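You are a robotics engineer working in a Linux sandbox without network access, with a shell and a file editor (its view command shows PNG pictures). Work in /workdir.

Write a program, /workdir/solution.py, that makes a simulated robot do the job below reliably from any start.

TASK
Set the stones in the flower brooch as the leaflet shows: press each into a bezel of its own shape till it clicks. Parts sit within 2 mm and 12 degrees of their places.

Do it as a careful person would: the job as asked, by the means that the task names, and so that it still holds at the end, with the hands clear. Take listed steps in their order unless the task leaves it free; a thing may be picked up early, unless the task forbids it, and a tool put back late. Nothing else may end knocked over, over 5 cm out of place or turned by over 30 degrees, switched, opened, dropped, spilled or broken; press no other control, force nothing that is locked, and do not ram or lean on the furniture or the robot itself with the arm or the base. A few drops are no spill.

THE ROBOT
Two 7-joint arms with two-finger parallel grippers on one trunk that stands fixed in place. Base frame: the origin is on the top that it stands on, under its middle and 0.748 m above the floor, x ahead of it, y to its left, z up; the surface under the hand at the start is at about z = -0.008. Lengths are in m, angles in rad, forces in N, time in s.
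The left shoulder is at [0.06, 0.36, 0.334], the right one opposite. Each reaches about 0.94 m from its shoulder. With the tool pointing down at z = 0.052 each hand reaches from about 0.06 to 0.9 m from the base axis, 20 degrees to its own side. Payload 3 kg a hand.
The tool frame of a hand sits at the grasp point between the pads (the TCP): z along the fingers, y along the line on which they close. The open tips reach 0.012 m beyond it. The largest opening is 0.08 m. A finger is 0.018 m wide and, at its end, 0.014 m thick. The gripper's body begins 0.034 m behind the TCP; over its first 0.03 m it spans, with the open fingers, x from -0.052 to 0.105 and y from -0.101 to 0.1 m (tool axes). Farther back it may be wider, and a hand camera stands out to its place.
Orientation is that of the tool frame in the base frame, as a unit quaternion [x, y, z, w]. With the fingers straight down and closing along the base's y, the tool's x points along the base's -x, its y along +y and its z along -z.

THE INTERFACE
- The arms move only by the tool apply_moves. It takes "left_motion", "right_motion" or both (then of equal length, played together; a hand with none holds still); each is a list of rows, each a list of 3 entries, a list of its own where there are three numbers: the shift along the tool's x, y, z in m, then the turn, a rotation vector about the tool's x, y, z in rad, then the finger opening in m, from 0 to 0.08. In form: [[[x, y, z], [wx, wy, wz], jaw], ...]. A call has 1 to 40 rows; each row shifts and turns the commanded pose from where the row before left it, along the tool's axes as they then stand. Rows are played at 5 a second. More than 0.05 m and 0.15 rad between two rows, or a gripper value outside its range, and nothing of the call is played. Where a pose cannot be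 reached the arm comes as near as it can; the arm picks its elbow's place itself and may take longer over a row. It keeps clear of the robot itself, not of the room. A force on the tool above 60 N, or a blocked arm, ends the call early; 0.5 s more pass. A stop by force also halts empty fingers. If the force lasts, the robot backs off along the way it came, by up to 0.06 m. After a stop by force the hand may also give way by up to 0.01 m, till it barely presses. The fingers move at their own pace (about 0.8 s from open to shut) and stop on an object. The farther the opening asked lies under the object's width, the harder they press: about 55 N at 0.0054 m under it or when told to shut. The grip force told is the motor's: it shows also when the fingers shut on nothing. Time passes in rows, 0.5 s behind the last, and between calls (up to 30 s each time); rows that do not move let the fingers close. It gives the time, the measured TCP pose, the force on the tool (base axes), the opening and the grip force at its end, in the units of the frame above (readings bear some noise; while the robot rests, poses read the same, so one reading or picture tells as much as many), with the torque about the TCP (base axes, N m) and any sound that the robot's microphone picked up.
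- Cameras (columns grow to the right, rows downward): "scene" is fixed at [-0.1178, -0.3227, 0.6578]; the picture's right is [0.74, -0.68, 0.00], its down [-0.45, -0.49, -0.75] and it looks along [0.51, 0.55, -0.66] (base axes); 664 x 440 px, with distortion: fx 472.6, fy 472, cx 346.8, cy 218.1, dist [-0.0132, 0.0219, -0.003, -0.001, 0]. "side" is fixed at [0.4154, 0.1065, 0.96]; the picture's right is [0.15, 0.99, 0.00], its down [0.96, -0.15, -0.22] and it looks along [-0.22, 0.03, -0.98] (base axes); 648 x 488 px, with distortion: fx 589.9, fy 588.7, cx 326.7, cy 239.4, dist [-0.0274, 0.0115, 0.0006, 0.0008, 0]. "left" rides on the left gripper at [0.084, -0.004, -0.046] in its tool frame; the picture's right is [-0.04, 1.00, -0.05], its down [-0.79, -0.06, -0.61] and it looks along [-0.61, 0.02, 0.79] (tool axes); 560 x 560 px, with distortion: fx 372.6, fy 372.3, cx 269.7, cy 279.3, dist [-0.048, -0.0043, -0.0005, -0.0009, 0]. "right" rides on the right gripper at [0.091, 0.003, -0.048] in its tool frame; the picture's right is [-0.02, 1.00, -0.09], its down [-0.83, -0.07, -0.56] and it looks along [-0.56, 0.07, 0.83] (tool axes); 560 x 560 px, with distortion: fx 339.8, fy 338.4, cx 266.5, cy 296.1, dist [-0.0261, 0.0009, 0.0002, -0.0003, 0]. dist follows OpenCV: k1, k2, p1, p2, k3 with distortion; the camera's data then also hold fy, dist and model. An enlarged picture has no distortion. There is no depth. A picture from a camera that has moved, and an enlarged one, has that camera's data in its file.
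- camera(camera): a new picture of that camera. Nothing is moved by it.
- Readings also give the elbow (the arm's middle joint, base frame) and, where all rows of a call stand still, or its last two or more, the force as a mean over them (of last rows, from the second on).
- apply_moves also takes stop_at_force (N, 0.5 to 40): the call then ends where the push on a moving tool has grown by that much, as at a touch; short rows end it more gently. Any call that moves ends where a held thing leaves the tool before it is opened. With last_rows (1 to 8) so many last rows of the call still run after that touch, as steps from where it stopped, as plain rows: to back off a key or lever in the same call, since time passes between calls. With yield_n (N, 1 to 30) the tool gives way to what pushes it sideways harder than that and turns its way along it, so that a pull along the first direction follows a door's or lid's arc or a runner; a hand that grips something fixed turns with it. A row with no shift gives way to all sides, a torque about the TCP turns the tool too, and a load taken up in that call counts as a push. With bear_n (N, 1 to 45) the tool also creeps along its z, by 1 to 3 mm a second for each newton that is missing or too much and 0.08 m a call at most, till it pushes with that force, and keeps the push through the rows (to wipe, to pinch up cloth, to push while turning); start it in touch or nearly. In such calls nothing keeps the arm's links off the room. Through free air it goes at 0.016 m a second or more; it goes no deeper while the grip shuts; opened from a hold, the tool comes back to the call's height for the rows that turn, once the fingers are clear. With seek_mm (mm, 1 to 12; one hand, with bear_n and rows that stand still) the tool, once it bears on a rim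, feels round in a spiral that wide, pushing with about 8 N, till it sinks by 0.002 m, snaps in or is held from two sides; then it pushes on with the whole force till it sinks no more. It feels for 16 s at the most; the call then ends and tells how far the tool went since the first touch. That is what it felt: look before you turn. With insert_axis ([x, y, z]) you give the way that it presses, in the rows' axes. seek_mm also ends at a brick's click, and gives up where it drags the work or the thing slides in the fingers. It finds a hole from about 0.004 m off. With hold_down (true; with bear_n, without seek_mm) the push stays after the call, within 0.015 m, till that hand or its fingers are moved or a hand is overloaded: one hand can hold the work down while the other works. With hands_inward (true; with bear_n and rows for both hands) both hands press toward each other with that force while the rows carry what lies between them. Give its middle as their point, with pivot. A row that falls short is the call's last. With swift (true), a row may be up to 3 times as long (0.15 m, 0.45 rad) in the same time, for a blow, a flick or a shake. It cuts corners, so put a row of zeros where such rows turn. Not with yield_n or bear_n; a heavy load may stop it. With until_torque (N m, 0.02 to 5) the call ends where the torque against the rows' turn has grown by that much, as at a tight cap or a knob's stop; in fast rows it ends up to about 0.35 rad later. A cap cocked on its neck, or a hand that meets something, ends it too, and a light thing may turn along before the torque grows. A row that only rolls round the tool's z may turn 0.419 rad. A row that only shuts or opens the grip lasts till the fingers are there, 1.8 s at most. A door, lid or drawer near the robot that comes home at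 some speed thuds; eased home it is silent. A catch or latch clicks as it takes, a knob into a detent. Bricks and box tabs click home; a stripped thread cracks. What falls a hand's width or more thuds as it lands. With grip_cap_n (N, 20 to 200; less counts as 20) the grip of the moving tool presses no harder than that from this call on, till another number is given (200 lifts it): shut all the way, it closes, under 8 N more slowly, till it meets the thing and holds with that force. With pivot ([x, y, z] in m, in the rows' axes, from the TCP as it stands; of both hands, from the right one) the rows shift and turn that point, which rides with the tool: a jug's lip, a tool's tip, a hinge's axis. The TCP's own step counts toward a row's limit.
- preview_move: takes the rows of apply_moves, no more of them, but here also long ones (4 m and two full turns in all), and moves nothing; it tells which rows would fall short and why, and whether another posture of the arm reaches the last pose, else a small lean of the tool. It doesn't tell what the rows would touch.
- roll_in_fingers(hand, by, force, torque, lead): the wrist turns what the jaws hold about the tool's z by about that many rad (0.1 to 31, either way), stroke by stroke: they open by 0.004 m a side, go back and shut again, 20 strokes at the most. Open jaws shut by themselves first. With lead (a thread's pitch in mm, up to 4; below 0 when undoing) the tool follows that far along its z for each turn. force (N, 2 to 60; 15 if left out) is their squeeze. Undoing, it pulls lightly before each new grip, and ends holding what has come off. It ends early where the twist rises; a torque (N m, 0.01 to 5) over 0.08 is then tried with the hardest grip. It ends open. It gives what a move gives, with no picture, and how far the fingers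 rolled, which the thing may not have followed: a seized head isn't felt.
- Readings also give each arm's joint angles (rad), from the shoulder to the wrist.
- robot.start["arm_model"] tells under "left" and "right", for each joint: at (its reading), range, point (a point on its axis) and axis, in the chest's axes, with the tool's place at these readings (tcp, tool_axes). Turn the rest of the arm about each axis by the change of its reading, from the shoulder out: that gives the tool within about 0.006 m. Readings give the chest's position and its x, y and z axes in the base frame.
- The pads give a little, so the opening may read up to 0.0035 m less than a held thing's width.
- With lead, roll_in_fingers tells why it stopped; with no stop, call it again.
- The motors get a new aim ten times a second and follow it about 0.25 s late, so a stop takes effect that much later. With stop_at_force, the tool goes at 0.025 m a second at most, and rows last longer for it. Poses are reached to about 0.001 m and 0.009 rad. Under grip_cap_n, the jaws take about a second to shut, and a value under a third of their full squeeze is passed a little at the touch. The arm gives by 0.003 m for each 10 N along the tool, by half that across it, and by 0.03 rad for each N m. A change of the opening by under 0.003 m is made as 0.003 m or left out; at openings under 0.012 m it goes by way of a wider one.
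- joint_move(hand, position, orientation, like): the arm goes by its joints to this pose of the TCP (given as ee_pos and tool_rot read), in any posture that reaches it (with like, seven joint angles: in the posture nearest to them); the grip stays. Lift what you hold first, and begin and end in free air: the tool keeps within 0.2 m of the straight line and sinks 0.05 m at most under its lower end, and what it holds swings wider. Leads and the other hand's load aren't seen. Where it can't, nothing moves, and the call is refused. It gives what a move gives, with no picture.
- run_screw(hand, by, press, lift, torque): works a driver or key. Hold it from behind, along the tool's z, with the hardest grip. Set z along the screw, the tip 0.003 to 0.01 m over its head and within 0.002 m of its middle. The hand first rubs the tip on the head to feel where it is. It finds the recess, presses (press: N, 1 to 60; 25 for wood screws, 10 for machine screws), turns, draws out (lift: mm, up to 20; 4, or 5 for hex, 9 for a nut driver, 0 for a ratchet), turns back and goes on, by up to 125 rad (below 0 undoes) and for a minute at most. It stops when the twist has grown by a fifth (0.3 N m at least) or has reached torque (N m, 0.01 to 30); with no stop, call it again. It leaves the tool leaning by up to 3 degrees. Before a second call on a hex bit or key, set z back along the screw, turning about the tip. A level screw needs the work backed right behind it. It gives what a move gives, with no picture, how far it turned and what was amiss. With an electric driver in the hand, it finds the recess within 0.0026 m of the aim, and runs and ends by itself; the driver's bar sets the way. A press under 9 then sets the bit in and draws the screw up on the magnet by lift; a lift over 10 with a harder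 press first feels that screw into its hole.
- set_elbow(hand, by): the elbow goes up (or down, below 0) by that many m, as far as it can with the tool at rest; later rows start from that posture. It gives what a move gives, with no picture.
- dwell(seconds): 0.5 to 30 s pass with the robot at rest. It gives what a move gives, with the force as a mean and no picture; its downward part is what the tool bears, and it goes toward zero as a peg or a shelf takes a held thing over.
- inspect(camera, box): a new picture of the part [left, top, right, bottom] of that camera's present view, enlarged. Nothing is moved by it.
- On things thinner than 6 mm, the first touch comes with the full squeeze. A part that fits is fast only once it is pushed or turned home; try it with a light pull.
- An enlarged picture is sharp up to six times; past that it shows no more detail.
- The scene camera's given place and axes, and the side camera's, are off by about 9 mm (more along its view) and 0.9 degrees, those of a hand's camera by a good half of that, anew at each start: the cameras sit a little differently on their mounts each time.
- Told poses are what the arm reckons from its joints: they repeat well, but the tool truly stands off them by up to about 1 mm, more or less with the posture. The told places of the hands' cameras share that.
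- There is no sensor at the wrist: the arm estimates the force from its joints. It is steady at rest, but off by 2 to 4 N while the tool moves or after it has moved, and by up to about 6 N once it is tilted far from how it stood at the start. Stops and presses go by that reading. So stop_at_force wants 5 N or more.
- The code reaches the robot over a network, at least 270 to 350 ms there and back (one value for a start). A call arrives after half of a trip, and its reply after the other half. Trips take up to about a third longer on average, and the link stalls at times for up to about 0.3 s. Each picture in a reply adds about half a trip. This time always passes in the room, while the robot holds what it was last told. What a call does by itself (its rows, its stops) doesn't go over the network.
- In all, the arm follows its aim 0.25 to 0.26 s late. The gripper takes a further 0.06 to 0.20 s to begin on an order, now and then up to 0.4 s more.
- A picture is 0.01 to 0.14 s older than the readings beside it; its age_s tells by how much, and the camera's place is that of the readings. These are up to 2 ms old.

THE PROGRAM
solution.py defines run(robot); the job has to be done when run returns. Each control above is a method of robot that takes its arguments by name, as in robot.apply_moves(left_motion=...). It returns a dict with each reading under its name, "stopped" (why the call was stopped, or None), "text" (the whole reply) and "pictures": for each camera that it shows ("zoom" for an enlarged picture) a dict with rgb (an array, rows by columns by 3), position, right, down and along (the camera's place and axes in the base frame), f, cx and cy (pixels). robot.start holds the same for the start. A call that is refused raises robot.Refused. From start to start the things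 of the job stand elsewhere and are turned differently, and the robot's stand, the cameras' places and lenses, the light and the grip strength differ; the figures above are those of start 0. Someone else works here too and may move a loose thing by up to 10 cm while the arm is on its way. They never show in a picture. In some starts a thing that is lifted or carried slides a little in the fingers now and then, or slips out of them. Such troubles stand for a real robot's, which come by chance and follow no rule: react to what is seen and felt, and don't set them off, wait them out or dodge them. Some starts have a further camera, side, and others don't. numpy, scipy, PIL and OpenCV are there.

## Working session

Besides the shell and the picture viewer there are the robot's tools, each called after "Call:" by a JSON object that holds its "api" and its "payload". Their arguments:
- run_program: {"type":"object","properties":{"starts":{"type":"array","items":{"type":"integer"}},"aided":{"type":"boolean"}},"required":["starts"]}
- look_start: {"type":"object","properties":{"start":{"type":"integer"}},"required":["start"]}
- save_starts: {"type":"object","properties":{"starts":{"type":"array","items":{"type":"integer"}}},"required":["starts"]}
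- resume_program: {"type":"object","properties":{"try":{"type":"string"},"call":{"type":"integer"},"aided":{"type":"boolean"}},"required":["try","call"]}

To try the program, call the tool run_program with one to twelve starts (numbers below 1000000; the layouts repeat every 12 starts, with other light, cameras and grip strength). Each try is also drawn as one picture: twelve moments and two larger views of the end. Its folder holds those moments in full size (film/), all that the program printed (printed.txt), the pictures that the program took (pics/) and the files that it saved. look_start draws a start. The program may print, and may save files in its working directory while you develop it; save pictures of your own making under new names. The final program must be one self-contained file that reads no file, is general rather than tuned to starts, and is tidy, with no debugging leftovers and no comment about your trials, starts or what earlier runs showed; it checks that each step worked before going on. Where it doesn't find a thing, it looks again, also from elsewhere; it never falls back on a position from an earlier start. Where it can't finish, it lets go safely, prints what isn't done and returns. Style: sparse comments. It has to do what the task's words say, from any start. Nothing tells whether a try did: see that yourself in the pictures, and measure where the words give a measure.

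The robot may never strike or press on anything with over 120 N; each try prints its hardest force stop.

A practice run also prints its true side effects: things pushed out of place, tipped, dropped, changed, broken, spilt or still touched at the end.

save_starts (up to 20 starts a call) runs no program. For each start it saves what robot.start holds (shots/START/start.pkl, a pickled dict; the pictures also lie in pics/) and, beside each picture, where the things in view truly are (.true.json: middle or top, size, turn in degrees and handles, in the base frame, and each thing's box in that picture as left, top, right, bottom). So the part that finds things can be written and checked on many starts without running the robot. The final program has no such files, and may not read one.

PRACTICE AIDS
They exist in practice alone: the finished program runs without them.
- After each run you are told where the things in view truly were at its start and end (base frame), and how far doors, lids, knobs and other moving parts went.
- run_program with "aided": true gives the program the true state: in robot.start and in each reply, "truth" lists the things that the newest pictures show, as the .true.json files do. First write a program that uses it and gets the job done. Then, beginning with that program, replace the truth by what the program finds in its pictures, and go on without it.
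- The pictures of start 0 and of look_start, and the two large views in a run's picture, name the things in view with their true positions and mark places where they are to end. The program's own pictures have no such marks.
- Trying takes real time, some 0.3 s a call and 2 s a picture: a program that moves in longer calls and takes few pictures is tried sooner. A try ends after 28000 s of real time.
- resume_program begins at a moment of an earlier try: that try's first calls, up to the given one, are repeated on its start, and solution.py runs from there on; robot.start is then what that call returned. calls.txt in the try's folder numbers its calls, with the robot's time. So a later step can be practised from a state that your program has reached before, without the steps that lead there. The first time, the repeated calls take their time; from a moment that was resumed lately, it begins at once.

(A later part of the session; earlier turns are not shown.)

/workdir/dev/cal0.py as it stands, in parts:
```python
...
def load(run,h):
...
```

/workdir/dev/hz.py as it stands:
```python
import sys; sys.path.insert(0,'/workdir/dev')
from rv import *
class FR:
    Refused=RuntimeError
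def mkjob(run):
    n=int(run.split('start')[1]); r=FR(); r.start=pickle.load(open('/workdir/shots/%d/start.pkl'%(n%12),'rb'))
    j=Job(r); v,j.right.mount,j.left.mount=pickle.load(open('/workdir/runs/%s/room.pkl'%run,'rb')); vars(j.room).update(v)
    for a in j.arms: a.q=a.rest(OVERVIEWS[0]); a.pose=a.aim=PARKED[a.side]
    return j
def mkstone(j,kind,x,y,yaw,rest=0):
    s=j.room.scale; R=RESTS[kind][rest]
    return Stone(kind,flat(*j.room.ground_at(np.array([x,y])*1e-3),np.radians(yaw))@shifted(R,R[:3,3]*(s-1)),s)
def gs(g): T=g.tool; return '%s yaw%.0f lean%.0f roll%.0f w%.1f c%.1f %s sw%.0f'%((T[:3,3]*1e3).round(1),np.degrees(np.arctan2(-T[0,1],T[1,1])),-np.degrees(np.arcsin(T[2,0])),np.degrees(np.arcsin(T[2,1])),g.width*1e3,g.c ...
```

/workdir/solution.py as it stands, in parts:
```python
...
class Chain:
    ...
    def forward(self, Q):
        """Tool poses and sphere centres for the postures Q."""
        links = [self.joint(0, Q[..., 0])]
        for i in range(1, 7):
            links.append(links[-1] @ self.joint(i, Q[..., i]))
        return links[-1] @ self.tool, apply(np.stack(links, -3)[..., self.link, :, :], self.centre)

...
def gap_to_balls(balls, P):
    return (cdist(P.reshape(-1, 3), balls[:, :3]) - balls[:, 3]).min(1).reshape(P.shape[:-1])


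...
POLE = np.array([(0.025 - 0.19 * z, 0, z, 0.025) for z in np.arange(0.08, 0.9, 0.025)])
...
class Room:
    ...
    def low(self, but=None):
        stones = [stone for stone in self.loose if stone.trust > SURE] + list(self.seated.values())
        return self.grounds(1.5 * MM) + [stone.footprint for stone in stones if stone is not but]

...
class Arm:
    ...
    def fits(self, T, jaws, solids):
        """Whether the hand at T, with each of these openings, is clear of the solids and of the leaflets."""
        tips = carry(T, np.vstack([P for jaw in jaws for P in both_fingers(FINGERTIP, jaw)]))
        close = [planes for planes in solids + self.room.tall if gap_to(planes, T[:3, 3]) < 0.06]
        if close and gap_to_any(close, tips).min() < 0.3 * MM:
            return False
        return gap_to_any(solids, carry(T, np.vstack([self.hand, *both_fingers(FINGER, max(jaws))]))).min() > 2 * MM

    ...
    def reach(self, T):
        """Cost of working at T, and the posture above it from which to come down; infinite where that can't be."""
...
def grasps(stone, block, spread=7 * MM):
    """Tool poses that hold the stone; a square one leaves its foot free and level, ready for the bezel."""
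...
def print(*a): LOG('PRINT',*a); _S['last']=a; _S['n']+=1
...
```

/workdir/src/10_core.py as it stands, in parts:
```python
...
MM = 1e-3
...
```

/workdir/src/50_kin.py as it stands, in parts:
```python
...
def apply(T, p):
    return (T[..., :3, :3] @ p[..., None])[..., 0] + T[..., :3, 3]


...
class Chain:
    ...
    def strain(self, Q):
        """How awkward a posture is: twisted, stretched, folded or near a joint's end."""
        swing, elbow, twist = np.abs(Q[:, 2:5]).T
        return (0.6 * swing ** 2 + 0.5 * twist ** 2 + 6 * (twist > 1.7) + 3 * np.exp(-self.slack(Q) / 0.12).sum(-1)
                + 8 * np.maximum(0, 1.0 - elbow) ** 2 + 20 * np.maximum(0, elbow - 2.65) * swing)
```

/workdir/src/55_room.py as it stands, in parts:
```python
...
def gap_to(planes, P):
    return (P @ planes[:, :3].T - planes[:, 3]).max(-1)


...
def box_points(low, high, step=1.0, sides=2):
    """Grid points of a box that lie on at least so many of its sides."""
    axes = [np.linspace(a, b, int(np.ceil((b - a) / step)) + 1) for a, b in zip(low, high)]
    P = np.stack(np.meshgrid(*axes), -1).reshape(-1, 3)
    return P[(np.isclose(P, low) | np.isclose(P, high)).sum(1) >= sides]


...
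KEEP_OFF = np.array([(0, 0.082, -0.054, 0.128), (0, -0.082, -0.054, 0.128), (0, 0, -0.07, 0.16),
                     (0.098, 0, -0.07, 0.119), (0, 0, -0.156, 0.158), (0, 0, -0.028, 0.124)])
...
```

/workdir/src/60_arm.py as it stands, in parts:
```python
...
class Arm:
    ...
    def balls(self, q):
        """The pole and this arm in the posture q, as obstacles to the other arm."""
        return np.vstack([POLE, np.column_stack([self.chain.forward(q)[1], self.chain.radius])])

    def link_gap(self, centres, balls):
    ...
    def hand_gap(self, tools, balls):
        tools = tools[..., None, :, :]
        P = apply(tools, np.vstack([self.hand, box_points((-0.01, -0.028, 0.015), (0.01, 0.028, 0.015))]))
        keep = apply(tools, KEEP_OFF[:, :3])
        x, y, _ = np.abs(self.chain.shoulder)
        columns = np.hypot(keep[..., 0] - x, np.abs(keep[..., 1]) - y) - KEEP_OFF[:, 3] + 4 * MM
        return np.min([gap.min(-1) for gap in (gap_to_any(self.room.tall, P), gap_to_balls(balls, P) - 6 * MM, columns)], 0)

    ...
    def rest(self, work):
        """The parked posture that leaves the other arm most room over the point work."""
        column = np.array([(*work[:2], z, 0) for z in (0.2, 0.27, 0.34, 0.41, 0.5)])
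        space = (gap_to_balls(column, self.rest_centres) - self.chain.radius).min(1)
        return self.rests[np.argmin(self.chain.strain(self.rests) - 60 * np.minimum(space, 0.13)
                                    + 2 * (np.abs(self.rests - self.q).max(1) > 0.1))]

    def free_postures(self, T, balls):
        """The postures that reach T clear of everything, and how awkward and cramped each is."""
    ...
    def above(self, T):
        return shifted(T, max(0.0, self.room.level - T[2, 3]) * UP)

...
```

```bash
cd /workdir && diff <(sed -n '/^class Chain/,/^def contacts/p' runs/026_start48/solution.py) <(sed -n '/^class Chain/,/^def contacts/p' solution.py); cat > tmp/t2.py <<'E'
exec(open('dev/hz.py').read())
run='026_start55'; j=mkjob(run)
s=mkstone(j,'petal',17,147,80); solids=j.room.low()
arm=j.right; keep=arm.chain.berth.copy(); arm.chain.berth=keep*0
O=[]
for g in grasps(s,j.room.block):
    if g.cost<2.5 and arm.fits(g.tool,g.jaws,solids):
        c,q=arm.reach(g.tool)
        if c<np.inf: O.append((c+g.cost,g,q))
O.sort(key=lambda o:o[0])
for c,g,q in O[:25]:
    t,cc=arm.chain.forward(q[None])
    print('%.1f'%c,gs(g)[19:55],q.round(1),((gap_to_balls(POLE,cc[0])-arm.chain.radius)[13:22]*1e3).round(0))
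E
python tmp/t2.py; grep -n "" runs/026_start55/printed.txt | sed -n 1,60p | cut -c1-220
```

```text
25a26,27
>         # The robot keeps its wrist this much farther from its own parts.
>         self.berth = np.maximum(0, 0.027 - 0.28 * np.linalg.norm(self.centre - wrist, axis=1)) * (self.link == 4)
276c278,279
<         gap = np.min([gap_to_any(self.room.tall, P), gap_to_balls(balls, P), P[..., 2] - self.room.table - 0.03], 0)
---
>         gap = np.min([gap_to_any(self.room.tall, P), gap_to_balls(balls, P) - self.chain.berth[moving],
>                       P[..., 2] - self.room.table - 0.03], 0)
304c307,309
<         Q = self.chain.postures(T) if self.hand_gap(T, balls) > CLEARANCE else np.zeros((0, 7))
---
>         """The postures that reach T clear of everything, and how awkward and cramped each is."""
>         gap = self.hand_gap(T, balls)
>         Q = self.chain.postures(T) if gap > CLEARANCE else np.zeros((0, 7))
307c312,315
<         return Q[self.link_gap(self.chain.forward(Q)[1], balls) > CLEARANCE] if len(Q) else Q
---
>         if not len(Q):
>             return Q, np.zeros(0)
>         spare = np.minimum(gap, self.link_gap(self.chain.forward(Q)[1], balls)) - CLEARANCE
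>         return Q[spare > 0], self.chain.strain(Q[spare > 0]) + 2 * np.exp(-spare[spare > 0] / CLEARANCE)
315,316c323,325
<         low = self.free_postures(T, balls)
<         high = self.free_postures(self.above(T), balls) if len(low) and T[2, 3] < self.room.level else low
---
>         low, low_cost = high, high_cost = self.free_postures(T, balls)
>         if len(low) and T[2, 3] < self.room.level:
>             high, high_cost = self.free_postures(self.above(T), balls)
320,321c329
<         cost = np.where(change < 0.6, self.chain.strain(low) + 2 * change, np.inf).min(1)
<         cost += 0.15 * np.abs(high - self.q).sum(1) + 0.3 * self.chain.strain(high)
---
>         cost = np.where(change < 0.6, low_cost + 2 * change, np.inf).min(1) + 0.15 * np.abs(high - self.q).sum(1) + 0.3 * high_cost
348c356
<             Q = self.free_postures(T, balls)
---
>             Q, _ = self.free_postures(T, balls)
7.9  yaw65 lean-10 roll0 w13.9 c0.6 Fals [-0.3 -1.2  1.8  2.1  1.3  1.3 -0.3] [ 97.  39.  64.  90.  90.  33. 121. 109.  96.]
8.0  yaw65 lean-10 roll0 w13.9 c1.2 Fals [-0.3 -1.2  1.8  2.2  1.3  1.3 -0.3] [ 99.  40.  64.  89.  88.  30. 118. 106.  93.]
8.1  yaw80 lean-10 roll0 w13.5 c0.7 Fals [-0.3 -1.   1.9  2.2  1.2  1.2 -0.5] [ 72.  21.  55.  86.  85.  29. 118. 107.  94.]
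8.5  yaw95 lean-10 roll0 w13.9 c1.2 Fals [-0.2 -1.2  1.8  2.1  1.3  1.3 -0.8] [109.  51.  77. 101.  96.  36. 121. 111.  99.]
9.6  yaw110 lean-10 roll0 w14.9 c2.3 Fal [-0.2 -1.2  1.9  2.1  1.2  1.2 -1. ] [112.  55.  80. 101.  92.  31. 114. 105.  94.]
1:('all stones are set',) prints 6 views 123 cpu 142
```

```bash
cd /workdir && cat dev/lg; cat dev/sm; cat dev/debug.py; sh dev/lg 026_start55 | grep -n -i "reach\|refus\|grasp" | cut -c1-200 | head -50
```

```text
#!/bin/sh
# lg run from to
grep -v ' rec v\[[0-9]*\] \|mount\|leaflets\|  block\|  route\|SURVEY' /workdir/runs/$1/log.txt | sed 's/REFUSED \([a-z]*\) .*\(\[[^[]*\]\) it.*/REFUSED \1 \2/; s/ q \[.*//; s/blue petal stone\|green leaf stone\|pink bud stone\|brooch pearl//' | tr -s ' ' | sed -n "${2:-1},${3:-\$}p" | cut -c1-170
#!/bin/sh
for d in /workdir/runs/$1_*; do echo "== ${d##*start} refused $(grep -c REFUSED $d/log.txt) relays $(grep -c SETDOWN $d/log.txt) pushfail $(grep -c 'PUSH False' $d/log.txt) surveys $(grep -c SURVEY $d/log.txt) stops $(grep -c '  !' $d/log.txt):" $(grep -h PRINT $d/log.txt | cut -c13-60 | sort | uniq -c | sed 's/$/;/'); done


# ======== DEV ONLY
import pickle as _pk, time as _tm, traceback as _tb
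np.set_printoptions(precision=2,suppress=True,linewidth=220)
_F=None; _V=[]; _J=[]; _S={'t':0,'truth':[],'n':0}; _print=print
def LOG(*a): _print('%5.0f'%_S['t'],*a,file=_F,flush=True)
def print(*a): LOG('PRINT',*a); _S['last']=a; _S['n']+=1
def _st(s): return '%s %s yaw%.0f tilt%.0f q%.2f'%(s.kind,(s.middle*1e3).round(1),np.degrees(yaw_of(s.pose)),np.degrees(s.tilt),s.quality)
def _tr(p):
    c=[t for t in _S['truth'] if 'yaw' in t and np.linalg.norm(np.array(t['centre'])-p)<.02 and 'frame' not in t['name'] and 'board' not in t['name']]
    c.sort(key=lambda t:np.linalg.norm(np.array(t['centre'])-p))
    return '| TRUE %s %s %s %s'%(c[0]['name'],np.array(c[0]['centre'])*1e3,c[0]['yaw'],c[0]['tilt']) if c else ''
def _T(T): return '%s yaw%.0f lean%.0f roll%.0f'%((T[:3,3]*1e3).round(1),np.degrees(np.arctan2(-T[0,1],T[1,1])),-np.degrees(np.arcsin(T[2,0])),np.degrees(np.arcsin(T[2,1])))
def _wrap(cls,name,after=None,before=None):
    f=getattr(cls,name) if cls else globals()[name]
    def g(*a,**k):
        if before: before(*a,**k)
        t=_tm.process_time(); r=f(*a,**k); _S['dt']=_tm.process_time()-t
        try:
            if after: after(r,*a,**k)
        except Exception as e: LOG('LOGERR',name,e)
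        return r
    if cls: setattr(cls,name,g)
    else: globals()[name]=g
def _note(ok,arm,o):
    _S['t']=o['t']
    if 'push_home' in [f.name for f in _tb.extract_stack()]: _S['push'].append('%s%s'%(arm.force.round().astype(int),(arm.pose[:3,3]*1e3-_S['T']).round(1))+(' '+o['heard'] if o.get('heard') else '')+('' if ok else '!'))
    elif not ok or o.get('heard'): LOG('  !',arm.side,str(o.get('stopped')).split('): ')[-1].replace("the force on the tool changed by as much as was asked; the commanded pose now lies on the row's line, as far along as the tool got",'F-stop'),o.get('heard'),*[k for k in o if 'out of reach' in k],'F',arm.force,'at',(arm.pose[:3,3]*1e3).round(1),'w',arm.width)
_wrap(Arm,'note',_note)
def _look(v,arm,*a,**k):
    v.n=len(_V); _V.append(dict(jpg=cv2.imencode('.png',v.rgb,[cv2.IMWRITE_PNG_COMPRESSION,1])[1],f=v.f,c=v.c,tool=v.tool,mount=arm.mount,told=arm.told,jaw=v.jaw,side=arm.side,clear=np.packbits(v.clear),by=[f.name for f in _tb.extract_stack() if f.name not in('g','_look','<listcomp>')][-1],truth=_S['truth'],
        block=arm.room.block,scale=arm.room.scale,point=a[0] if a else None,seated=list(arm.room.seated),held=_S['job'].held and (_S['job'].held.kind,_S['job'].held.pose)))
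_wrap(Arm,'look',_look)
_wrap(Arm,'jump',lambda r,arm,T,q: np.abs(arm.q-q).max()>.2 and LOG('  posture off',arm.side,q,arm.q))
_wrap(Arm,'route',lambda r,arm,q: len(r)>2 and LOG('  route',arm.side,len(r),round(_S['dt'],1)))
_wrap(None,'fit_mount',lambda r,f,b,told,*a,**k: b and LOG('mount',(inv(told)@r[0])[:3,3]*1e3,rotvec(inv(told)@r[0])*1e3,r[1][:3,3]*1e3,'s%.4f share%.2f'%r[2:],[v.jaw for v in f]))
_wrap(None,'mount_from_fingers',lambda r,v,told: LOG('mount0',(inv(told)@r[0])[:3,3]*1e3,'share%.2f'%r[1]))
_wrap(None,'tinted_spot',lambda r,*a: LOG('  pale %.3f'%r[0],(r[1]*1e3).round(),_tr(r[1])))
_wrap(None,'identify',lambda r,v,*a: LOG('  ident v%d'%v[0].n,r and _st(r),r and _tr(r.middle)))
_wrap(None,'find_leaflets',lambda r,P,t: LOG('leaflets',len(P),[np.r_[T[:2,3]*1e3,np.degrees(yaw_of(T)),w*1e3].round() for T,w in r]))
_wrap(None,'recognise',lambda r,views,*a,**k: r and len(views)==1 and LOG('  rec v%s'%[v.n for v in views],_st(r[0]),'/',*['%s t%.0f %.2f'%(s.kind,np.degrees(s.tilt),s.quality) for s in r[1:] if s.kind!=r[0].kind or abs(s.tilt-r[0].tilt)>.5][:2],_tr(r[0].middle)))
_wrap(Job,'survey',lambda r,j,*a: LOG('SURVEY',j.surveys,*['%s%.0f'%(s.kind[:3],s.trust*100) for s in j.room.loose]))
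_wrap(Job,'examine',lambda r,j,s,k: LOG('EXAMINED',_st(r)))
_wrap(Job,'choose_grasp',lambda r,j,s,*a: LOG('GRASP',r[1] and (r[0].side,_T(r[1].tool),'w%.1f'%(r[1].width*1e3),bool(r[1].square),'c%.1f sw%.0f'%(r[1].cost,r[1].sweep*1e3)),'cpu%.1f'%_S['dt']))
_wrap(Job,'pick',lambda r,j,arm,*a: LOG('PICKED w',arm.width,'short',((j.held.pose-inv(a[1].tool)@a[0].pose)[:3,3]*1e3).round(1),'q',arm.q))
_wrap(Job,'set_down',before=lambda j,T: LOG('SETDOWN',_T(T),_st(j.held.within(T))))
_wrap(Job,'push_home',lambda r,j,T,*a: LOG('PUSH',r,*_S['push']),lambda j,T,*a:_S.update(push=[],T=T[:3,3]*1e3))
_wrap(Job,'prepare',lambda r,j:_pk.dump((vars(j.room),j.right.mount,j.left.mount),open('room.pkl','wb')))
def _fit(r,s,views,*a,**k):
    by=[f.name for f in _tb.extract_stack()]
    if 'recognise' not in by and 'identify' not in by: LOG('  fit',by[-3],'v%d'%views[0].n,_st(r),'d(tool)',((r.middle-s.middle)@views[0].tool[:3,:3]*1e3).round(1),_tr(r.middle))
_wrap(Stone,'fitted',_fit)
def _fe(r,views,*a):
    if _tb.extract_stack()[-3].name=='track_block': LOG('  block v%d'%views[0].n,r[0]*1e3,round(r[1],2))
_wrap(None,'fit_edges',_fe)
_wrap(Job,'__init__',before=lambda j,r:_S.update(job=j))
class _R:
    def __init__(s,r): s.r=r
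    def __getattr__(s,n): return getattr(s.r,n)
    def joint_move(s,**k):
        j=_S['job']; rec=[k['hand'],j.right.q,j.left.q,np.array(k['like'])]
        try: o=s.r.joint_move(**k)
        except s.r.Refused as e:
            _J.append(rec+[str(e)]); LOG('  REFUSED',*rec,np.round(k['position'],3)*1e3,str(e)[:30]); raise
        _J.append(rec+[None]); return o
    def inspect(s,**k):
        o=s.r.inspect(**k); _S['truth']=o.get('truth',[]); return o
_run=run
def run(robot):
    global _F
    _F=open('log.txt','w')
    try: _run(_R(robot))
    finally:
        _pk.dump(_V,open('views.pkl','wb')); _pk.dump(({k:v for k,v in robot.start.items() if k!='pictures'},_J),open('jumps.pkl','wb')); _print(_S.get('last'),'prints',_S['n'],'views',len(_V),'cpu',round(_tm.process_time()))
4: 80 GRASP ('right', '[151.2 124. 13.2] yaw137 lean-0 roll0', 'w14.3', True, 'c0.0 sw0') cpu0.7
12: 122 GRASP ('right', '[357.8 57.1 25. ] yaw23 lean-0 roll-0', 'w13.5', True, 'c0.0 sw0') cpu0.2
20: 163 GRASP ('right', '[291.5 274.2 13.4] yaw83 lean-0 roll0', 'w21.2', False, 'c0.3 sw0') cpu0.4
26: 198 GRASP ('right', '[318.6 211.3 24.8] yaw91 lean-0 roll-0', 'w13.5', True, 'c0.0 sw0') cpu0.2
32: 235 PRINT petal: a pose is out of reach
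35: 251 GRASP ('right', '[110. 160.5 13.2] yaw90 lean-0 roll-0', 'w13.5', True, 'c0.0 sw0') cpu0.1
43: 294 GRASP ('right', '[100.4 110.7 13.5] yaw-175 lean-0 roll-0', 'w13.5', True, 'c0.0 sw0') cpu0.1
51: 343 GRASP ('right', '[ 16.4 144.5 13.5] yaw80 lean-10 roll-1', 'w13.5', False, 'c0.2 sw0') cpu3.1
52: 365 PRINT petal: a pose is out of reach
55: 372 GRASP ('right', '[ 16.5 144.4 13.3] yaw65 lean-10 roll-1', 'w13.9', False, 'c0.7 sw0') cpu3.5
56: 398 PRINT petal: a pose is out of reach
59: 406 GRASP ('right', '[ 16.1 147.3 12.8] yaw95 lean-10 roll-1', 'w13.9', False, 'c1.3 sw0') cpu3.7
60: 430 PRINT petal: a pose is out of reach
63: 440 GRASP ('left', '[ 15.8 140.7 13.7] yaw-100 lean-0 roll1', 'w13.5', True, 'c0.7 sw0') cpu0.2
64: 460 REFUSED left [ 16. 141. 68.]
65: 460 PRINT petal: a pose is out of reach
69: 484 GRASP ('right', '[ 15.6 148.3 13.1] yaw110 lean-20 roll-1', 'w14.9', False, 'c1.8 sw0') cpu1.6
75: 532 GRASP ('right', '[247.1 -67.9 25.2] yaw31 lean-0 roll-0', 'w13.5', True, 'c0.6 sw0') cpu0.2
83: 570 GRASP ('right', '[368.5 139.8 24.7] yaw85 lean-0 roll-0', 'w11.6', True, 'c0.0 sw0') cpu0.1
91: 611 GRASP ('right', '[387.1 15.3 24.8] yaw8 lean-0 roll-0', 'w11.6', True, 'c0.0 sw0') cpu0.1
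99: 650 GRASP ('right', '[356.9 -69. 25. ] yaw83 lean-0 roll0', 'w11.9', True, 'c0.0 sw0') cpu0.6
108: 712 GRASP ('right', '[462.2 230. 13.1] yaw9 lean-0 roll0', 'w11.9', True, 'c0.0 sw0') cpu0.2
```

```bash
cd /workdir && sh dev/lg 026_start55 48 74; for r in runs/*_start7 runs/*_start19 runs/*_start31; do echo $r; grep "GRASP\|PRINT\|REFUSED" $r/log.txt | grep -A3 "\[ 1[0-9]\.[0-9 ] 14" | cut -c1-150 | head -12; done; grep -n "PICKED" runs/026_start55/log.txt | sed -n 7p
```

```text
 330 PUSH True [1 0 3][0.3 0.2 5.9] [0 0 3][-0.7 -0.9 4.8] [0 0 3][-0.4 -0.6 2.2]! [ 0 -2 15][-0.3 -0.4 1.8] [ 2 -3 20][-0.1 -0.7 0.7] snap [ 0 -1 6][-0.1 -0.6 0.7]
 343 ident v69 petal [ 17. 146.9 2. ] yaw80 tilt1 q0.90 | TRUE [ 17. 148. 2.] 80.0 0
 343 EXAMINED petal [ 17. 146.9 2. ] yaw80 tilt1 q0.90
 343 GRASP ('right', '[ 16.4 144.5 13.5] yaw80 lean-10 roll-1', 'w13.5', False, 'c0.2 sw0') cpu3.1
 365 PRINT petal: a pose is out of reach
 372 ident v71 petal [ 17.1 146.9 1.8] yaw80 tilt1 q0.86 | TRUE [ 17. 148. 2.] 80.0 0
 372 EXAMINED petal [ 17.1 146.9 1.8] yaw80 tilt1 q0.86
 372 GRASP ('right', '[ 16.5 144.4 13.3] yaw65 lean-10 roll-1', 'w13.9', False, 'c0.7 sw0') cpu3.5
 398 PRINT petal: a pose is out of reach
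 406 ident v73 petal [ 17. 146.9 1.8] yaw80 tilt1 q0.81 | TRUE [ 17. 148. 2.] 80.0 0
 406 EXAMINED petal [ 17. 146.9 1.8] yaw80 tilt1 q0.81
 406 GRASP ('right', '[ 16.1 147.3 12.8] yaw95 lean-10 roll-1', 'w13.9', False, 'c1.3 sw0') cpu3.7
 430 PRINT petal: a pose is out of reach
 440 ident v75 petal [ 17.1 146.8 2.3] yaw80 tilt1 q0.81 | TRUE [ 17. 148. 2.] 80.0 0
 440 EXAMINED petal [ 17.1 146.8 2.3] yaw80 tilt1 q0.81
 440 GRASP ('left', '[ 15.8 140.7 13.7] yaw-100 lean-0 roll1', 'w13.5', True, 'c0.7 sw0') cpu0.2
 460 REFUSED left [ 16. 141. 68.]
 460 PRINT petal: a pose is out of reach
 470 posture off left [-0.35 -1.51 -0.31 2.98 0.81 1.19 -1.04] [-0.56 -1.45 -0.22 2.96 0.96 1.35 -1.16]
 484 ident v77 petal [ 17.2 146.8 1.9] yaw80 tilt1 q0.90 | TRUE [ 17. 148. 2.] 80.0 0
 484 EXAMINED petal [ 17.2 146.8 1.9] yaw80 tilt1 q0.90
 484 GRASP ('right', '[ 15.6 148.3 13.1] yaw110 lean-20 roll-1', 'w14.9', False, 'c1.8 sw0') cpu1.6
 501 fit pick v79 petal [ 17. 146.2 2. ] yaw80 tilt0 q0.94 d(tool) [0.5 0.4 0.1] | TRUE [ 17. 148. 2.] 80.0 0
 508 PICKED w 0.0121 short [-0.1 0. 1.2]
 508 SETDOWN [247.7 -65.7 25.9] yaw60 lean-20 roll0 petal [247.4 -68.1 13.5] yaw30 tilt0 q0.00
 532 ident v80 petal [247.3 -67.8 13.8] yaw31 tilt0 q0.99 | TRUE [248. -66. 14.] 32.0 0
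 532 EXAMINED petal [247.3 -67.8 13.8] yaw31 tilt0 q0.99
runs/014_start7
  379 GRASP ('right', '[ 15.3 149.5  13.6] yaw110 lean-30 roll-0', 'w14.9', False, 'c1.9') cpu1.7
  389   REFUSED right [ 1.04  0.74  0.71  1.9  -0.57  1.27  0.17] [-0.8  -0.25 -0.07  2.09 -0.02  1.3   0.01] [ 1.1   0.8   0.64  1.88 -0.59  1.22  0.
  389 PRINT petal: a move was refused: it found no way there; nothing moved
  401 GRASP ('right', '[ 16.3 147.   15.1] yaw110 lean-30 roll0', 'w14.9', False, 'c2.5') cpu2.7
  401   REFUSED right [ 0.38  0.69  1.1   2.31 -0.98  0.75 -0.9 ] [-0.8  -0.25 -0.07  2.09 -0.02  1.3   0.01] [ 0.5   0.7   1.08  2.18 -0.83  0.94 -0.
  414   REFUSED right [ 0.97  0.78  0.79  1.9  -0.63  1.31  0.2 ] [-0.8  -0.25 -0.07  2.09 -0.02  1.3   0.01] [ 1.01  0.84  0.74  1.88 -0.67  1.26  0.
  414 PRINT petal: a move was refused: it found no way there; nothing moved
  456 GRASP ('left', '[ 16.4 144.   13.4] yaw-100 lean-0 roll1', 'w13.5', True, 'c0.0') cpu0.3
  479   REFUSED left [ 0.12 -0.39  0.14  2.23  0.05  1.31 -0.05] [ 1.93 -0.79 -0.12  2.98  2.54 -0.42 -2.31] [ 0.66  0.41  1.35  2.74  2.47 -0.35 -2.7
  479   REFUSED left [ 0.12 -0.39  0.14  2.23  0.05  1.31 -0.05] [ 1.93 -0.79 -0.12  2.98  2.54 -0.42 -2.31] [ 1.34  0.2   0.63  2.77  2.58 -0.25 -2.3
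  479 PRINT petal: a pose is out of reach
runs/019_start7
  325 GRASP ('right', '[ 16.3 148.   13.3] yaw125 lean26 roll-0', 'w17.1', False, 'c5.5') cpu3.6
  374 GRASP ('right', '[246.4 -69.8  25.1] yaw-153 lean-0 roll-0', 'w13.5', True, 'c0.0') cpu0.3
  419 GRASP ('right', '[368.6 139.8  25.2] yaw85 lean-0 roll0', 'w11.6', True, 'c0.0') cpu0.2
  460 GRASP ('right', '[387.2  15.6  24.9] yaw8 lean-0 roll-0', 'w11.6', True, 'c0.0') cpu0.2
runs/016_start19
  128 GRASP ('right', '[ 16.4 145.2  13.8] yaw95 lean-20 roll0', 'w13.9', False, 'c0.8') cpu1.6
  161 GRASP ('right', '[246.4 -70.8  25.3] yaw45 lean-0 roll-0', 'w13.5', True, 'c0.0') cpu0.6
  202 GRASP ('right', '[357.6  55.8  25.2] yaw23 lean-0 roll-0', 'w13.5', True, 'c0.0') cpu0.6
  245 GRASP ('right', '[109.9 161.4  13.7] yaw91 lean-0 roll-0', 'w13.5', True, 'c0.0') cpu0.6
runs/009_start31
100:  508 PICKED w 0.0121 short [-0.1  0.   1.2] q [ 0.76  0.82  0.97  2.04 -0.82  1.16  0.32]grep: runs/009_start31/log.txt: No such file or directory
```

```bash
cd /workdir && cat > tmp/t2.py <<'E'
exec(open('dev/hz.py').read())
run='026_start55'; j=mkjob(run)
s=mkstone(j,'petal',17.2,146.8,80); solids=j.room.low(); print(s.middle, s.bottom, j.room.table)
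arm=j.right; keep=arm.chain.berth.copy(); print(keep*1e3)
q=np.array([0.76,0.82,0.97,2.04,-0.82,1.16,0.32]); t,cc=arm.chain.forward(q[None]); print(t[0,:3,3],((gap_to_balls(POLE,cc[0])-arm.chain.radius)[11:22]*1e3).round(0))
b=arm.other.balls(arm.other.rest(s.middle)); print(arm.link_gap(cc,b),arm.hand_gap(t,b))
for g in grasps(s,j.room.block):
    yaw=np.degrees(np.arctan2(-g.tool[0,1],g.tool[1,1]))
    if g.cost<2.2 and 60<yaw<130 and abs(g.tool[2,1])<.1:
        f=arm.fits(g.tool,g.jaws,solids)
        Q,c=arm.free_postures(g.tool,b); Qh,ch=arm.free_postures(arm.above(g.tool),b)
        print(gs(g),f,'hg%.0f %.0f'%(arm.hand_gap(g.tool,b)*1e3,arm.hand_gap(arm.above(g.tool),b)*1e3),len(Q),len(Qh))
E
python tmp/t2.py | cut -c1-140
```

```text
[0.02 0.15 0.  ] -0.0026040972782547765 -0.0026040972782547765
[ 0.  0.  0.  0.  0.  0.  0.  0.  0.  0.  0.  0.  0.  0.  0.  0.  0.  6. 27.  0.  0.  0.  0.  0.  0.  0.]
[0.01 0.15 0.07] [250. 187. 170. 124.  50.  12.  23.  84. 152. 135. 116.]
[0.] [0.01]
[ 16.5 143.6  13.2] yaw65 lean-0 roll0 w13.9 c0.5 False sw0 True hg1 10 0 0
[ 17.8 146.4  13.2] yaw65 lean-0 roll0 w13.9 c1.1 False sw0 True hg1 11 0 0
[ 15.3 140.9  13.2] yaw65 lean-0 roll0 w13.9 c1.1 False sw0 True hg1 8 0 0
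[ 19.3 149.5  13.2] yaw65 lean-0 roll0 w13.9 c1.8 False sw0 True hg1 13 0 0
[ 13.8 137.7  13.2] yaw65 lean-0 roll0 w13.9 c1.8 False sw0 True hg1 7 0 0
[ 16.3 143.   13.3] yaw65 lean10 roll0 w13.9 c0.6 False sw0 True hg-11 7 0 0
[ 17.5 145.7  13.8] yaw65 lean10 roll0 w13.9 c1.2 False sw0 True hg-9 8 0 0
[ 15.  140.3  12.7] yaw65 lean10 roll0 w13.9 c1.2 False sw0 True hg-12 7 0 0
[ 13.6 137.2  12.1] yaw65 lean10 roll0 w13.9 c1.9 False sw0 True hg-14 6 0 0
[ 16.8 144.2  13.3] yaw65 lean-10 roll0 w13.9 c0.6 False sw0 True hg7 16 0 0
[ 18.1 146.9  12.7] yaw65 lean-10 roll0 w13.9 c1.2 False sw0 True hg4 19 0 1
[ 15.6 141.6  13.8] yaw65 lean-10 roll0 w13.9 c1.2 False sw0 True hg9 14 0 0
[ 19.5 150.   12.1] yaw65 lean-10 roll0 w13.9 c1.9 False sw0 True hg1 21 0 3
[ 15.9 142.4  13.3] yaw65 lean20 roll0 w13.9 c0.8 False sw0 True hg-20 -4 0 0
[ 17.1 144.9  14.3] yaw65 lean20 roll0 w13.9 c1.4 False sw0 True hg-19 -4 0 0
[ 14.8 139.8  12.4] yaw65 lean20 roll0 w13.9 c1.4 False sw0 True hg-21 -4 0 0
[ 13.4 136.8  12.4] yaw65 lean20 roll0 w13.9 c2.2 False sw0 True hg-20 -4 0 0
[ 17.1 144.9  13.3] yaw65 lean-20 roll0 w13.9 c0.8 False sw0 True hg-2 14 0 0
[ 18.3 147.5  12.4] yaw65 lean-20 roll0 w13.9 c1.4 False sw0 True hg-4 11 0 0
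[ 15.9 142.4  14.3] yaw65 lean-20 roll0 w13.9 c1.4 False sw0 True hg1 17 0 0
[ 19.7 150.4  12.4] yaw65 lean-20 roll0 w13.9 c2.2 False sw0 True hg-6 8 0 0
[ 15.7 141.9  13.4] yaw65 lean26 roll0 w13.9 c0.8 False sw0 True hg-21 0 0 0
[ 16.9 144.3  14.7] yaw65 lean26 roll0 w13.9 c1.4 False sw0 True hg-20 2 0 0
[ 14.6 139.5  12.7] yaw65 lean26 roll0 w13.9 c1.5 False sw0 True hg-20 -2 0 0
[ 15.6 141.6  13.4] yaw65 lean30 roll0 w13.9 c0.9 False sw0 True hg-21 -2 0 0
[ 16.7 143.9  14.9] yaw65 lean30 roll0 w13.9 c1.5 False sw0 True hg-21 -2 0 0
[ 14.5 139.2  12.9] yaw65 lean30 roll0 w13.9 c1.6 False sw0 True hg-20 -4 0 0
[ 15.4 141.3  13.4] yaw65 lean33 roll0 w13.9 c0.9 False sw0 False hg-21 -8 0 0
[ 16.5 143.6  15.1] yaw65 lean33 roll0 w13.9 c1.5 False sw0 False hg-21 -8 0 0
[ 14.4 139.   13. ] yaw65 lean33 roll0 w13.9 c1.6 False sw0 False hg-20 -8 0 0
[ 17.5 145.7  13.4] yaw65 lean-30 roll0 w13.9 c0.9 False sw0 True hg-12 -10 0 0
[ 18.6 148.1  12.9] yaw65 lean-30 roll0 w13.9 c1.6 False sw0 True hg-14 -12 0 0
[ 16.4 143.3  14.9] yaw65 lean-30 roll0 w13.9 c1.5 False sw0 True hg-10 -7 0 0
[ 18.  146.7  13.4] yaw65 lean-40 roll0 w13.9 c1.0 False sw0 True hg-31 -31 0 0
[ 18.9 148.7  12.9] yaw65 lean-40 roll0 w13.9 c1.7 False sw0 True hg-33 -33 0 0
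[ 18.3 147.3  13.4] yaw65 lean-46 roll0 w13.9 c1.0 False sw0 True hg-43 -43 0 0
[ 19.1 149.2  12.8] yaw65 lean-46 roll0 w13.9 c1.8 False sw0 True hg-45 -45 0 0
[ 18.5 147.8  13.3] yaw65 lean-50 roll0 w13.9 c1.1 False sw0 True hg-49 -49 0 0
[ 19.3 149.5  12.6] yaw65 lean-50 roll0 w13.9 c1.8 False sw0 True hg-51 -51 0 0
[ 18.6 148.1  13.2] yaw65 lean-53 roll0 w13.9 c1.1 False sw0 True hg-54 -54 0 0
[ 19.4 149.8  12.3] yaw65 lean-53 roll0 w13.9 c1.9 False sw0 False hg-56 -56 0 0
[ 16.6 143.6  13.2] yaw80 lean-0 roll0 w13.5 c0.0 True sw0 True hg-5 -3 0 0
[ 17.2 146.6  13.2] yaw80 lean-0 roll0 w13.5 c0.6 True sw0 True hg-2 -0 0 0
[ 16.1 140.7  13.2] yaw80 lean-0 roll0 w13.5 c0.6 True sw0 True hg-8 -6 0 0
[ 17.8 150.   13.2] yaw80 lean-0 roll0 w13.5 c1.3 False sw0 True hg0 3 0 0
[ 15.5 137.2  13.2] yaw80 lean-0 roll0 w13.5 c1.3 False sw0 True hg-11 -9 0 0
[ 16.5 142.9  13.3] yaw80 lean10 roll0 w13.5 c0.1 False sw0 True hg-17 -12 0 0
[ 17.  145.9  13.8] yaw80 lean10 roll0 w13.5 c0.7 False sw0 True hg-17 -10 0 0
[ 16.  140.   12.8] yaw80 lean10 roll0 w13.5 c0.7 False sw0 True hg-19 -14 0 0
[ 15.4 136.6  12.2] yaw80 lean10 roll0 w13.5 c1.4 False sw0 True hg-19 -16 0 0
[ 16.8 144.3  13.3] yaw80 lean-10 roll0 w13.5 c0.1 False sw0 True hg6 12 0 0
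[ 17.3 147.2  12.8] yaw80 lean-10 roll0 w13.5 c0.7 False sw0 True hg3 15 0 0
[ 16.2 141.4  13.8] yaw80 lean-10 roll0 w13.5 c0.7 False sw0 True hg6 9 0 0
[ 17.9 150.6  12.2] yaw80 lean-10 roll0 w13.5 c1.4 False sw0 True hg-1 18 0 0
[ 16.4 142.2  13.4] yaw80 lean20 roll0 w13.5 c0.2 False sw0 True hg-24 -18 0 0
[ 16.9 145.   14.4] yaw80 lean20 roll0 w13.5 c0.8 False sw0 True hg-21 -16 0 0
[ 15.9 139.4  12.4] yaw80 lean20 roll0 w13.5 c0.8 False sw0 True hg-27 -19 0 0
[ 15.3 136.2  12.4] yaw80 lean20 roll0 w13.5 c1.6 False sw0 True hg-30 -20 0 0
[ 16.9 145.   13.4] yaw80 lean-20 roll0 w13.5 c0.2 False sw0 True hg-5 12 0 0
[ 17.4 147.8  12.4] yaw80 lean-20 roll0 w13.5 c0.8 False sw0 True hg-8 9 0 0
[ 16.4 142.3  14.4] yaw80 lean-20 roll0 w13.5 c0.8 False sw0 True hg-2 15 0 0
[ 17.9 151.   12.4] yaw80 lean-20 roll0 w13.5 c1.6 False sw0 True hg-11 6 0 0
[ 16.3 141.7  13.5] yaw80 lean26 roll0 w13.5 c0.3 False sw0 True hg-36 -23 0 0
[ 16.8 144.3  14.8] yaw80 lean26 roll0 w13.5 c0.9 False sw0 True hg-34 -21 0 0
[ 15.8 139.   12.7] yaw80 lean26 roll0 w13.5 c0.9 False sw0 True hg-36 -24 0 0
[ 15.3 135.9  12.7] yaw80 lean26 roll0 w13.5 c1.8 False sw0 True hg-36 -23 0 0
[ 16.2 141.3  13.5] yaw80 lean30 roll0 w13.5 c0.3 False sw0 True hg-44 -18 0 0
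[ 16.7 143.9  15. ] yaw80 lean30 roll0 w13.5 c0.9 False sw0 True hg-43 -18 0 0
[ 15.8 138.8  12.9] yaw80 lean30 roll0 w13.5 c1.0 False sw0 True hg-45 -19 0 0
[ 16.2 141.   13.5] yaw80 lean33 roll0 w13.5 c0.3 False sw0 False hg-50 -15 0 0
[ 16.6 143.5  15.1] yaw80 lean33 roll0 w13.5 c0.9 False sw0 False hg-48 -13 0 0
[ 15.7 138.5  13. ] yaw80 lean33 roll0 w13.5 c1.1 False sw0 False hg-52 -16 0 0
[ 17.  145.9  13.5] yaw80 lean-30 roll0 w13.5 c0.3 False sw0 True hg-20 -13 0 0
[ 17.5 148.5  12.9] yaw80 lean-30 roll0 w13.5 c1.0 False sw0 True hg-22 -16 0 0
[ 16.6 143.4  15. ] yaw80 lean-30 roll0 w13.5 c0.9 False sw0 True hg-17 -11 0 0
[ 17.2 147.   13.5] yaw80 lean-40 roll0 w13.5 c0.4 False sw0 True hg-37 -37 0 0
[ 17.6 149.2  12.9] yaw80 lean-40 roll0 w13.5 c1.2 False sw0 True hg-39 -39 0 0
[ 17.4 147.7  13.5] yaw80 lean-46 roll0 w13.5 c0.5 False sw0 True hg-49 -49 0 0
[ 17.7 149.8  12.8] yaw80 lean-46 roll0 w13.5 c1.2 False sw0 True hg-52 -52 0 0
[ 17.5 148.2  13.4] yaw80 lean-50 roll0 w13.5 c0.5 False sw0 True hg-57 -57 0 0
[ 17.8 150.1  12.6] yaw80 lean-50 roll0 w13.5 c1.3 False sw0 True hg-59 -59 0 0
[ 17.5 148.6  13.3] yaw80 lean-53 roll0 w13.5 c0.6 False sw0 True hg-63 -63 0 0
[ 17.8 150.4  12.3] yaw80 lean-53 roll0 w13.5 c1.3 False sw0 False hg-65 -65 0 0
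[ 16.7 143.6  13.2] yaw95 lean-0 roll0 w13.9 c0.5 False sw0 True hg-6 -8 0 0
[ 16.5 146.6  13.2] yaw95 lean-0 roll0 w13.9 c1.1 False sw0 True hg-3 -5 0 0
[ 17.  140.6  13.2] yaw95 lean-0 roll0 w13.9 c1.1 False sw0 True hg-9 -11 0 0
[ 16.2 150.1  13.2] yaw95 lean-0 roll0 w13.9 c1.8 False sw0 True hg-0 -2 0 0
[ 17.3 137.1  13.2] yaw95 lean-0 roll0 w13.9 c1.8 False sw0 True hg-12 -14 0 0
[ 16.8 142.9  13.3] yaw95 lean10 roll0 w13.9 c0.6 False sw0 True hg-19 -15 0 0
[ 16.5 145.9  13.8] yaw95 lean10 roll0 w13.9 c1.2 False sw0 True hg-19 -13 0 0
[ 17.1 140.   12.7] yaw95 lean10 roll0 w13.9 c1.2 False sw0 True hg-20 -17 0 0
[ 17.4 136.6  12.1] yaw95 lean10 roll0 w13.9 c1.9 False sw0 True hg-20 -19 0 0
[ 16.7 144.3  13.3] yaw95 lean-10 roll0 w13.9 c0.6 False sw0 True hg6 5 0 0
[ 16.4 147.2  12.7] yaw95 lean-10 roll0 w13.9 c1.2 False sw0 True hg7 8 0 0
[ 16.9 141.3  13.8] yaw95 lean-10 roll0 w13.9 c1.2 False sw0 True hg3 2 0 0
[ 16.1 150.6  12.1] yaw95 lean-10 roll0 w13.9 c1.9 False sw0 True hg4 12 0 0
[ 16.9 142.2  13.3] yaw95 lean20 roll0 w13.9 c0.8 False sw0 True hg-28 -16 0 0
[ 16.6 145.   14.3] yaw95 lean20 roll0 w13.9 c1.4 False sw0 True hg-25 -15 0 0
[ 17.1 139.4  12.4] yaw95 lean20 roll0 w13.9 c1.4 False sw0 True hg-31 -17 0 0
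[ 17.4 136.1  12.4] yaw95 lean20 roll0 w13.9 c2.2 False sw0 True hg-34 -17 0 0
[ 16.6 145.   13.3] yaw95 lean-20 roll0 w13.9 c0.8 False sw0 True hg-1 15 0 20
[ 16.4 147.8  12.4] yaw95 lean-20 roll0 w13.9 c1.4 False sw0 True hg-4 12 0 22
[ 16.9 142.2  14.3] yaw95 lean-20 roll0 w13.9 c1.4 False sw0 True hg2 18 0 20
[ 16.1 151.1  12.4] yaw95 lean-20 roll0 w13.9 c2.2 False sw0 True hg-7 9 0 22
[ 16.9 141.7  13.4] yaw95 lean26 roll0 w13.9 c0.8 False sw0 True hg-37 -21 0 0
[ 16.7 144.4  14.7] yaw95 lean26 roll0 w13.9 c1.4 False sw0 True hg-36 -20 0 0
[ 17.1 139.   12.7] yaw95 lean26 roll0 w13.9 c1.5 False sw0 True hg-38 -21 0 0
[ 16.9 141.3  13.4] yaw95 lean30 roll0 w13.9 c0.9 False sw0 True hg-47 -16 0 0
[ 16.7 143.9  14.9] yaw95 lean30 roll0 w13.9 c1.5 False sw0 True hg-45 -15 0 0
[ 17.2 138.7  12.9] yaw95 lean30 roll0 w13.9 c1.6 False sw0 True hg-47 -16 0 0
[ 17.  141.   13.4] yaw95 lean33 roll0 w13.9 c0.9 False sw0 False hg-54 -15 0 0
[ 16.7 143.5  15.1] yaw95 lean33 roll0 w13.9 c1.5 False sw0 False hg-51 -13 0 0
[ 17.2 138.5  13. ] yaw95 lean33 roll0 w13.9 c1.6 False sw0 False hg-53 -17 0 0
[ 16.5 145.9  13.4] yaw95 lean-30 roll0 w13.9 c0.9 False sw0 True hg-16 -8 0 0
[ 16.3 148.5  12.9] yaw95 lean-30 roll0 w13.9 c1.6 False sw0 True hg-19 -11 0 0
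[ 16.8 143.3  14.9] yaw95 lean-30 roll0 w13.9 c1.5 False sw0 True hg-13 -6 0 0
[ 16.4 146.9  13.4] yaw95 lean-40 roll0 w13.9 c1.0 False sw0 True hg-29 -29 0 0
[ 16.2 149.2  12.9] yaw95 lean-40 roll0 w13.9 c1.7 False sw0 True hg-31 -31 0 0
[ 16.4 147.6  13.4] yaw95 lean-46 roll0 w13.9 c1.0 False sw0 True hg-40 -40 0 0
[ 16.2 149.7  12.8] yaw95 lean-46 roll0 w13.9 c1.8 False sw0 True hg-42 -42 0 0
[ 16.3 148.2  13.3] yaw95 lean-50 roll0 w13.9 c1.1 False sw0 True hg-46 -46 0 0
[ 16.2 150.1  12.6] yaw95 lean-50 roll0 w13.9 c1.8 False sw0 True hg-48 -48 0 0
[ 16.3 148.6  13.2] yaw95 lean-53 roll0 w13.9 c1.1 False sw0 True hg-51 -51 0 0
[ 16.1 150.4  12.3] yaw95 lean-53 roll0 w13.9 c1.9 False sw0 False hg-52 -52 0 0
[ 16.1 147.1  13.2] yaw110 lean-0 roll0 w14.9 c1.6 False sw0 True hg-0 8 0 0
[ 16.4 146.5  13.1] yaw110 lean10 roll0 w14.9 c1.7 False sw0 True hg-12 3 0 0
[ 15.9 147.7  13.1] yaw110 lean-10 roll0 w14.9 c1.7 False sw0 True hg3 17 0 0
[ 16.6 145.8  13. ] yaw110 lean20 roll0 w14.9 c1.8 False sw0 True hg-18 -3 0 0
[ 15.7 148.3  13. ] yaw110 lean-20 roll0 w14.9 c1.8 False sw0 True hg-8 13 0 19
[ 16.7 145.4  13. ] yaw110 lean26 roll0 w14.9 c1.9 False sw0 True hg-18 -6 0 0
[ 16.8 145.1  13. ] yaw110 lean30 roll0 w14.9 c1.9 False sw0 True hg-20 -4 0 0
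[ 16.9 144.9  13. ] yaw110 lean33 roll0 w14.9 c1.9 False sw0 False hg-20 -10 0 0
[ 15.4 149.   13. ] yaw110 lean-30 roll0 w14.9 c1.9 False sw0 True hg-23 1 0 0
[ 15.1 149.8  12.9] yaw110 lean-40 roll0 w14.9 c2.0 False sw0 True hg-34 -13 0 0
[ 14.9 150.4  12.9] yaw110 lean-46 roll0 w14.9 c2.1 False sw0 True hg-38 -20 0 0
[ 14.8 150.8  12.8] yaw110 lean-50 roll0 w14.9 c2.1 False sw0 True hg-40 -24 0 0
[ 14.7 151.1  12.7] yaw110 lean-53 roll0 w14.9 c2.2 False sw0 False hg-40 -27 0 0
```

```bash
cd /workdir && cat > tmp/t2.py <<'E'
exec(open('dev/hz.py').read())
run='026_start55'; j=mkjob(run)
s=mkstone(j,'petal',17.2,146.8,80); solids=j.room.low()
arm=j.right
g=[g for g in grasps(s,j.room.block) if 'yaw110 lean-20 roll0' in gs(g)][0]; print(gs(g))
def parts(self,tools,balls):
    tools = tools[..., None, :, :]
    P = apply(tools, np.vstack([self.hand, box_points((-0.01, -0.028, 0.015), (0.01, 0.028, 0.015))]))
    keep = apply(tools, KEEP_OFF[:, :3])
    x, y, _ = np.abs(self.chain.shoulder)
    columns = np.hypot(keep[..., 0] - x, np.abs(keep[..., 1]) - y) - KEEP_OFF[:, 3] + 4 * MM
    print([ (gap_to(p,P).min()*1e3).round() for p in self.room.tall], gap_to_balls(POLE,P).min()*1e3-6, gap_to_balls(balls,P).min()*1e3-6, (cdist(P,balls[:,:3])-balls[:,3]).min(0).argmin()-len(POLE), columns*1e3)
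q=arm.other.rest(s.middle); print(q, arm.other.q)
parts(arm,g.tool,arm.other.balls(q))
for q in arm.other.rests[::12]: print(q, '%.1f %.0f'%(arm.other.chain.strain(q[None])[0], arm.hand_gap(g.tool,arm.other.balls(q))*1e3))
st,J=pickle.load(open('runs/026_start55/jumps.pkl','rb'))
for r in J:
    if r[0]=='right' and abs(r[3][1]-.8)<.15 and abs(r[3][2]-.97)<.2: print(r)
E
python tmp/t2.py | cut -c1-220
```

```text
[ 15.7 148.3  13. ] yaw110 lean-20 roll0 w14.9 c1.8 False sw0
[-0.82 -0.25 -0.05  2.09 -0.01  1.3   0.01] [-0.82 -0.25 -0.05  2.09 -0.01  1.3   0.01]
[np.float64(32.0), np.float64(30.0), np.float64(565.0), np.float64(538.0), np.float64(395.0), np.float64(613.0), np.float64(472.0), np.float64(645.0), np.float64(326.0)] 27.337988971502007 -7.68266710505878 4 [132.62  44
[ 0.24  1.58 -2.28  1.95  1.27  2.22 -0.94] 4.8 19
[-2.56 -1.12  1.07  2.    0.94  1.78 -0.74] 1.4 -12
[-2.37 -0.82  1.1   2.04  0.71  1.57 -0.58] 1.0 -24
[-2.15 -0.58  1.03  2.06  0.5   1.43 -0.41] 0.8 -31
[-1.84 -0.39  0.83  2.08  0.29  1.34 -0.24] 0.5 -29
[-1.25 -0.26  0.34  2.09  0.09  1.3  -0.08] 0.1 -31
[ 0.07 -0.38 -0.82  2.08 -0.28  1.34  0.23] 0.4 19
[-2.67  0.65  2.08  2.06 -0.56  1.46  0.45] 3.4 -4
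[-2.47  0.9   2.05  2.03 -0.77  1.62  0.62] 2.9 -18
[-2.26  1.22  2.1   1.99 -1.01  1.87  0.78] 3.2 -28
[-1.94  1.64  2.32  1.95 -1.32  2.29  0.95] 5.6 -32
['right', array([ 0.53,  0.53,  1.  ,  2.27, -0.71,  0.74, -0.08]), array([-0.79, -0.25, -0.07,  2.09, -0.02,  1.3 ,  0.02]), array([ 0.37,  0.65,  1.1 ,  2.34, -0.96,  0.72, -0.76]), None]
['right', array([ 0.5 , -0.4 ,  0.62,  2.5 , -0.01,  1.18,  0.02]), array([-0.54, -0.26, -0.3 ,  2.09, -0.08,  1.3 ,  0.06]), array([ 0.62,  0.68,  1.1 ,  2.1 , -0.82,  0.88,  0.35]), None]
['right', array([ 0.39,  0.49,  1.21,  2.24, -0.61,  1.1 , -0.46]), array([-0.54, -0.26, -0.3 ,  2.09, -0.08,  1.3 ,  0.06]), array([ 0.62,  0.83,  1.17,  2.06, -0.82,  1.31,  0.35]), None]
['right', array([ 0.65,  0.79,  1.13,  2.06, -0.79,  1.29,  0.33]), array([-0.54, -0.26, -0.3 ,  2.09, -0.08,  1.3 ,  0.06]), array([ 0.72,  0.87,  1.02,  2.03, -0.88,  1.2 ,  0.35]), None]
['right', array([ 0.72,  0.87,  1.02,  2.03, -0.87,  1.2 ,  0.35]), array([-0.54, -0.26, -0.3 ,  2.09, -0.08,  1.3 ,  0.06]), array([ 0.76,  0.93,  0.96,  2.01, -0.93,  1.16,  0.37]), None]
['right', array([ 0.78,  0.9 ,  0.93,  2.01, -0.89,  1.14,  0.35]), array([-0.54, -0.26, -0.3 ,  2.09, -0.08,  1.3 ,  0.06]), array([ 0.75,  0.83,  0.98,  2.04, -0.84,  1.17,  0.33]), None]
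```

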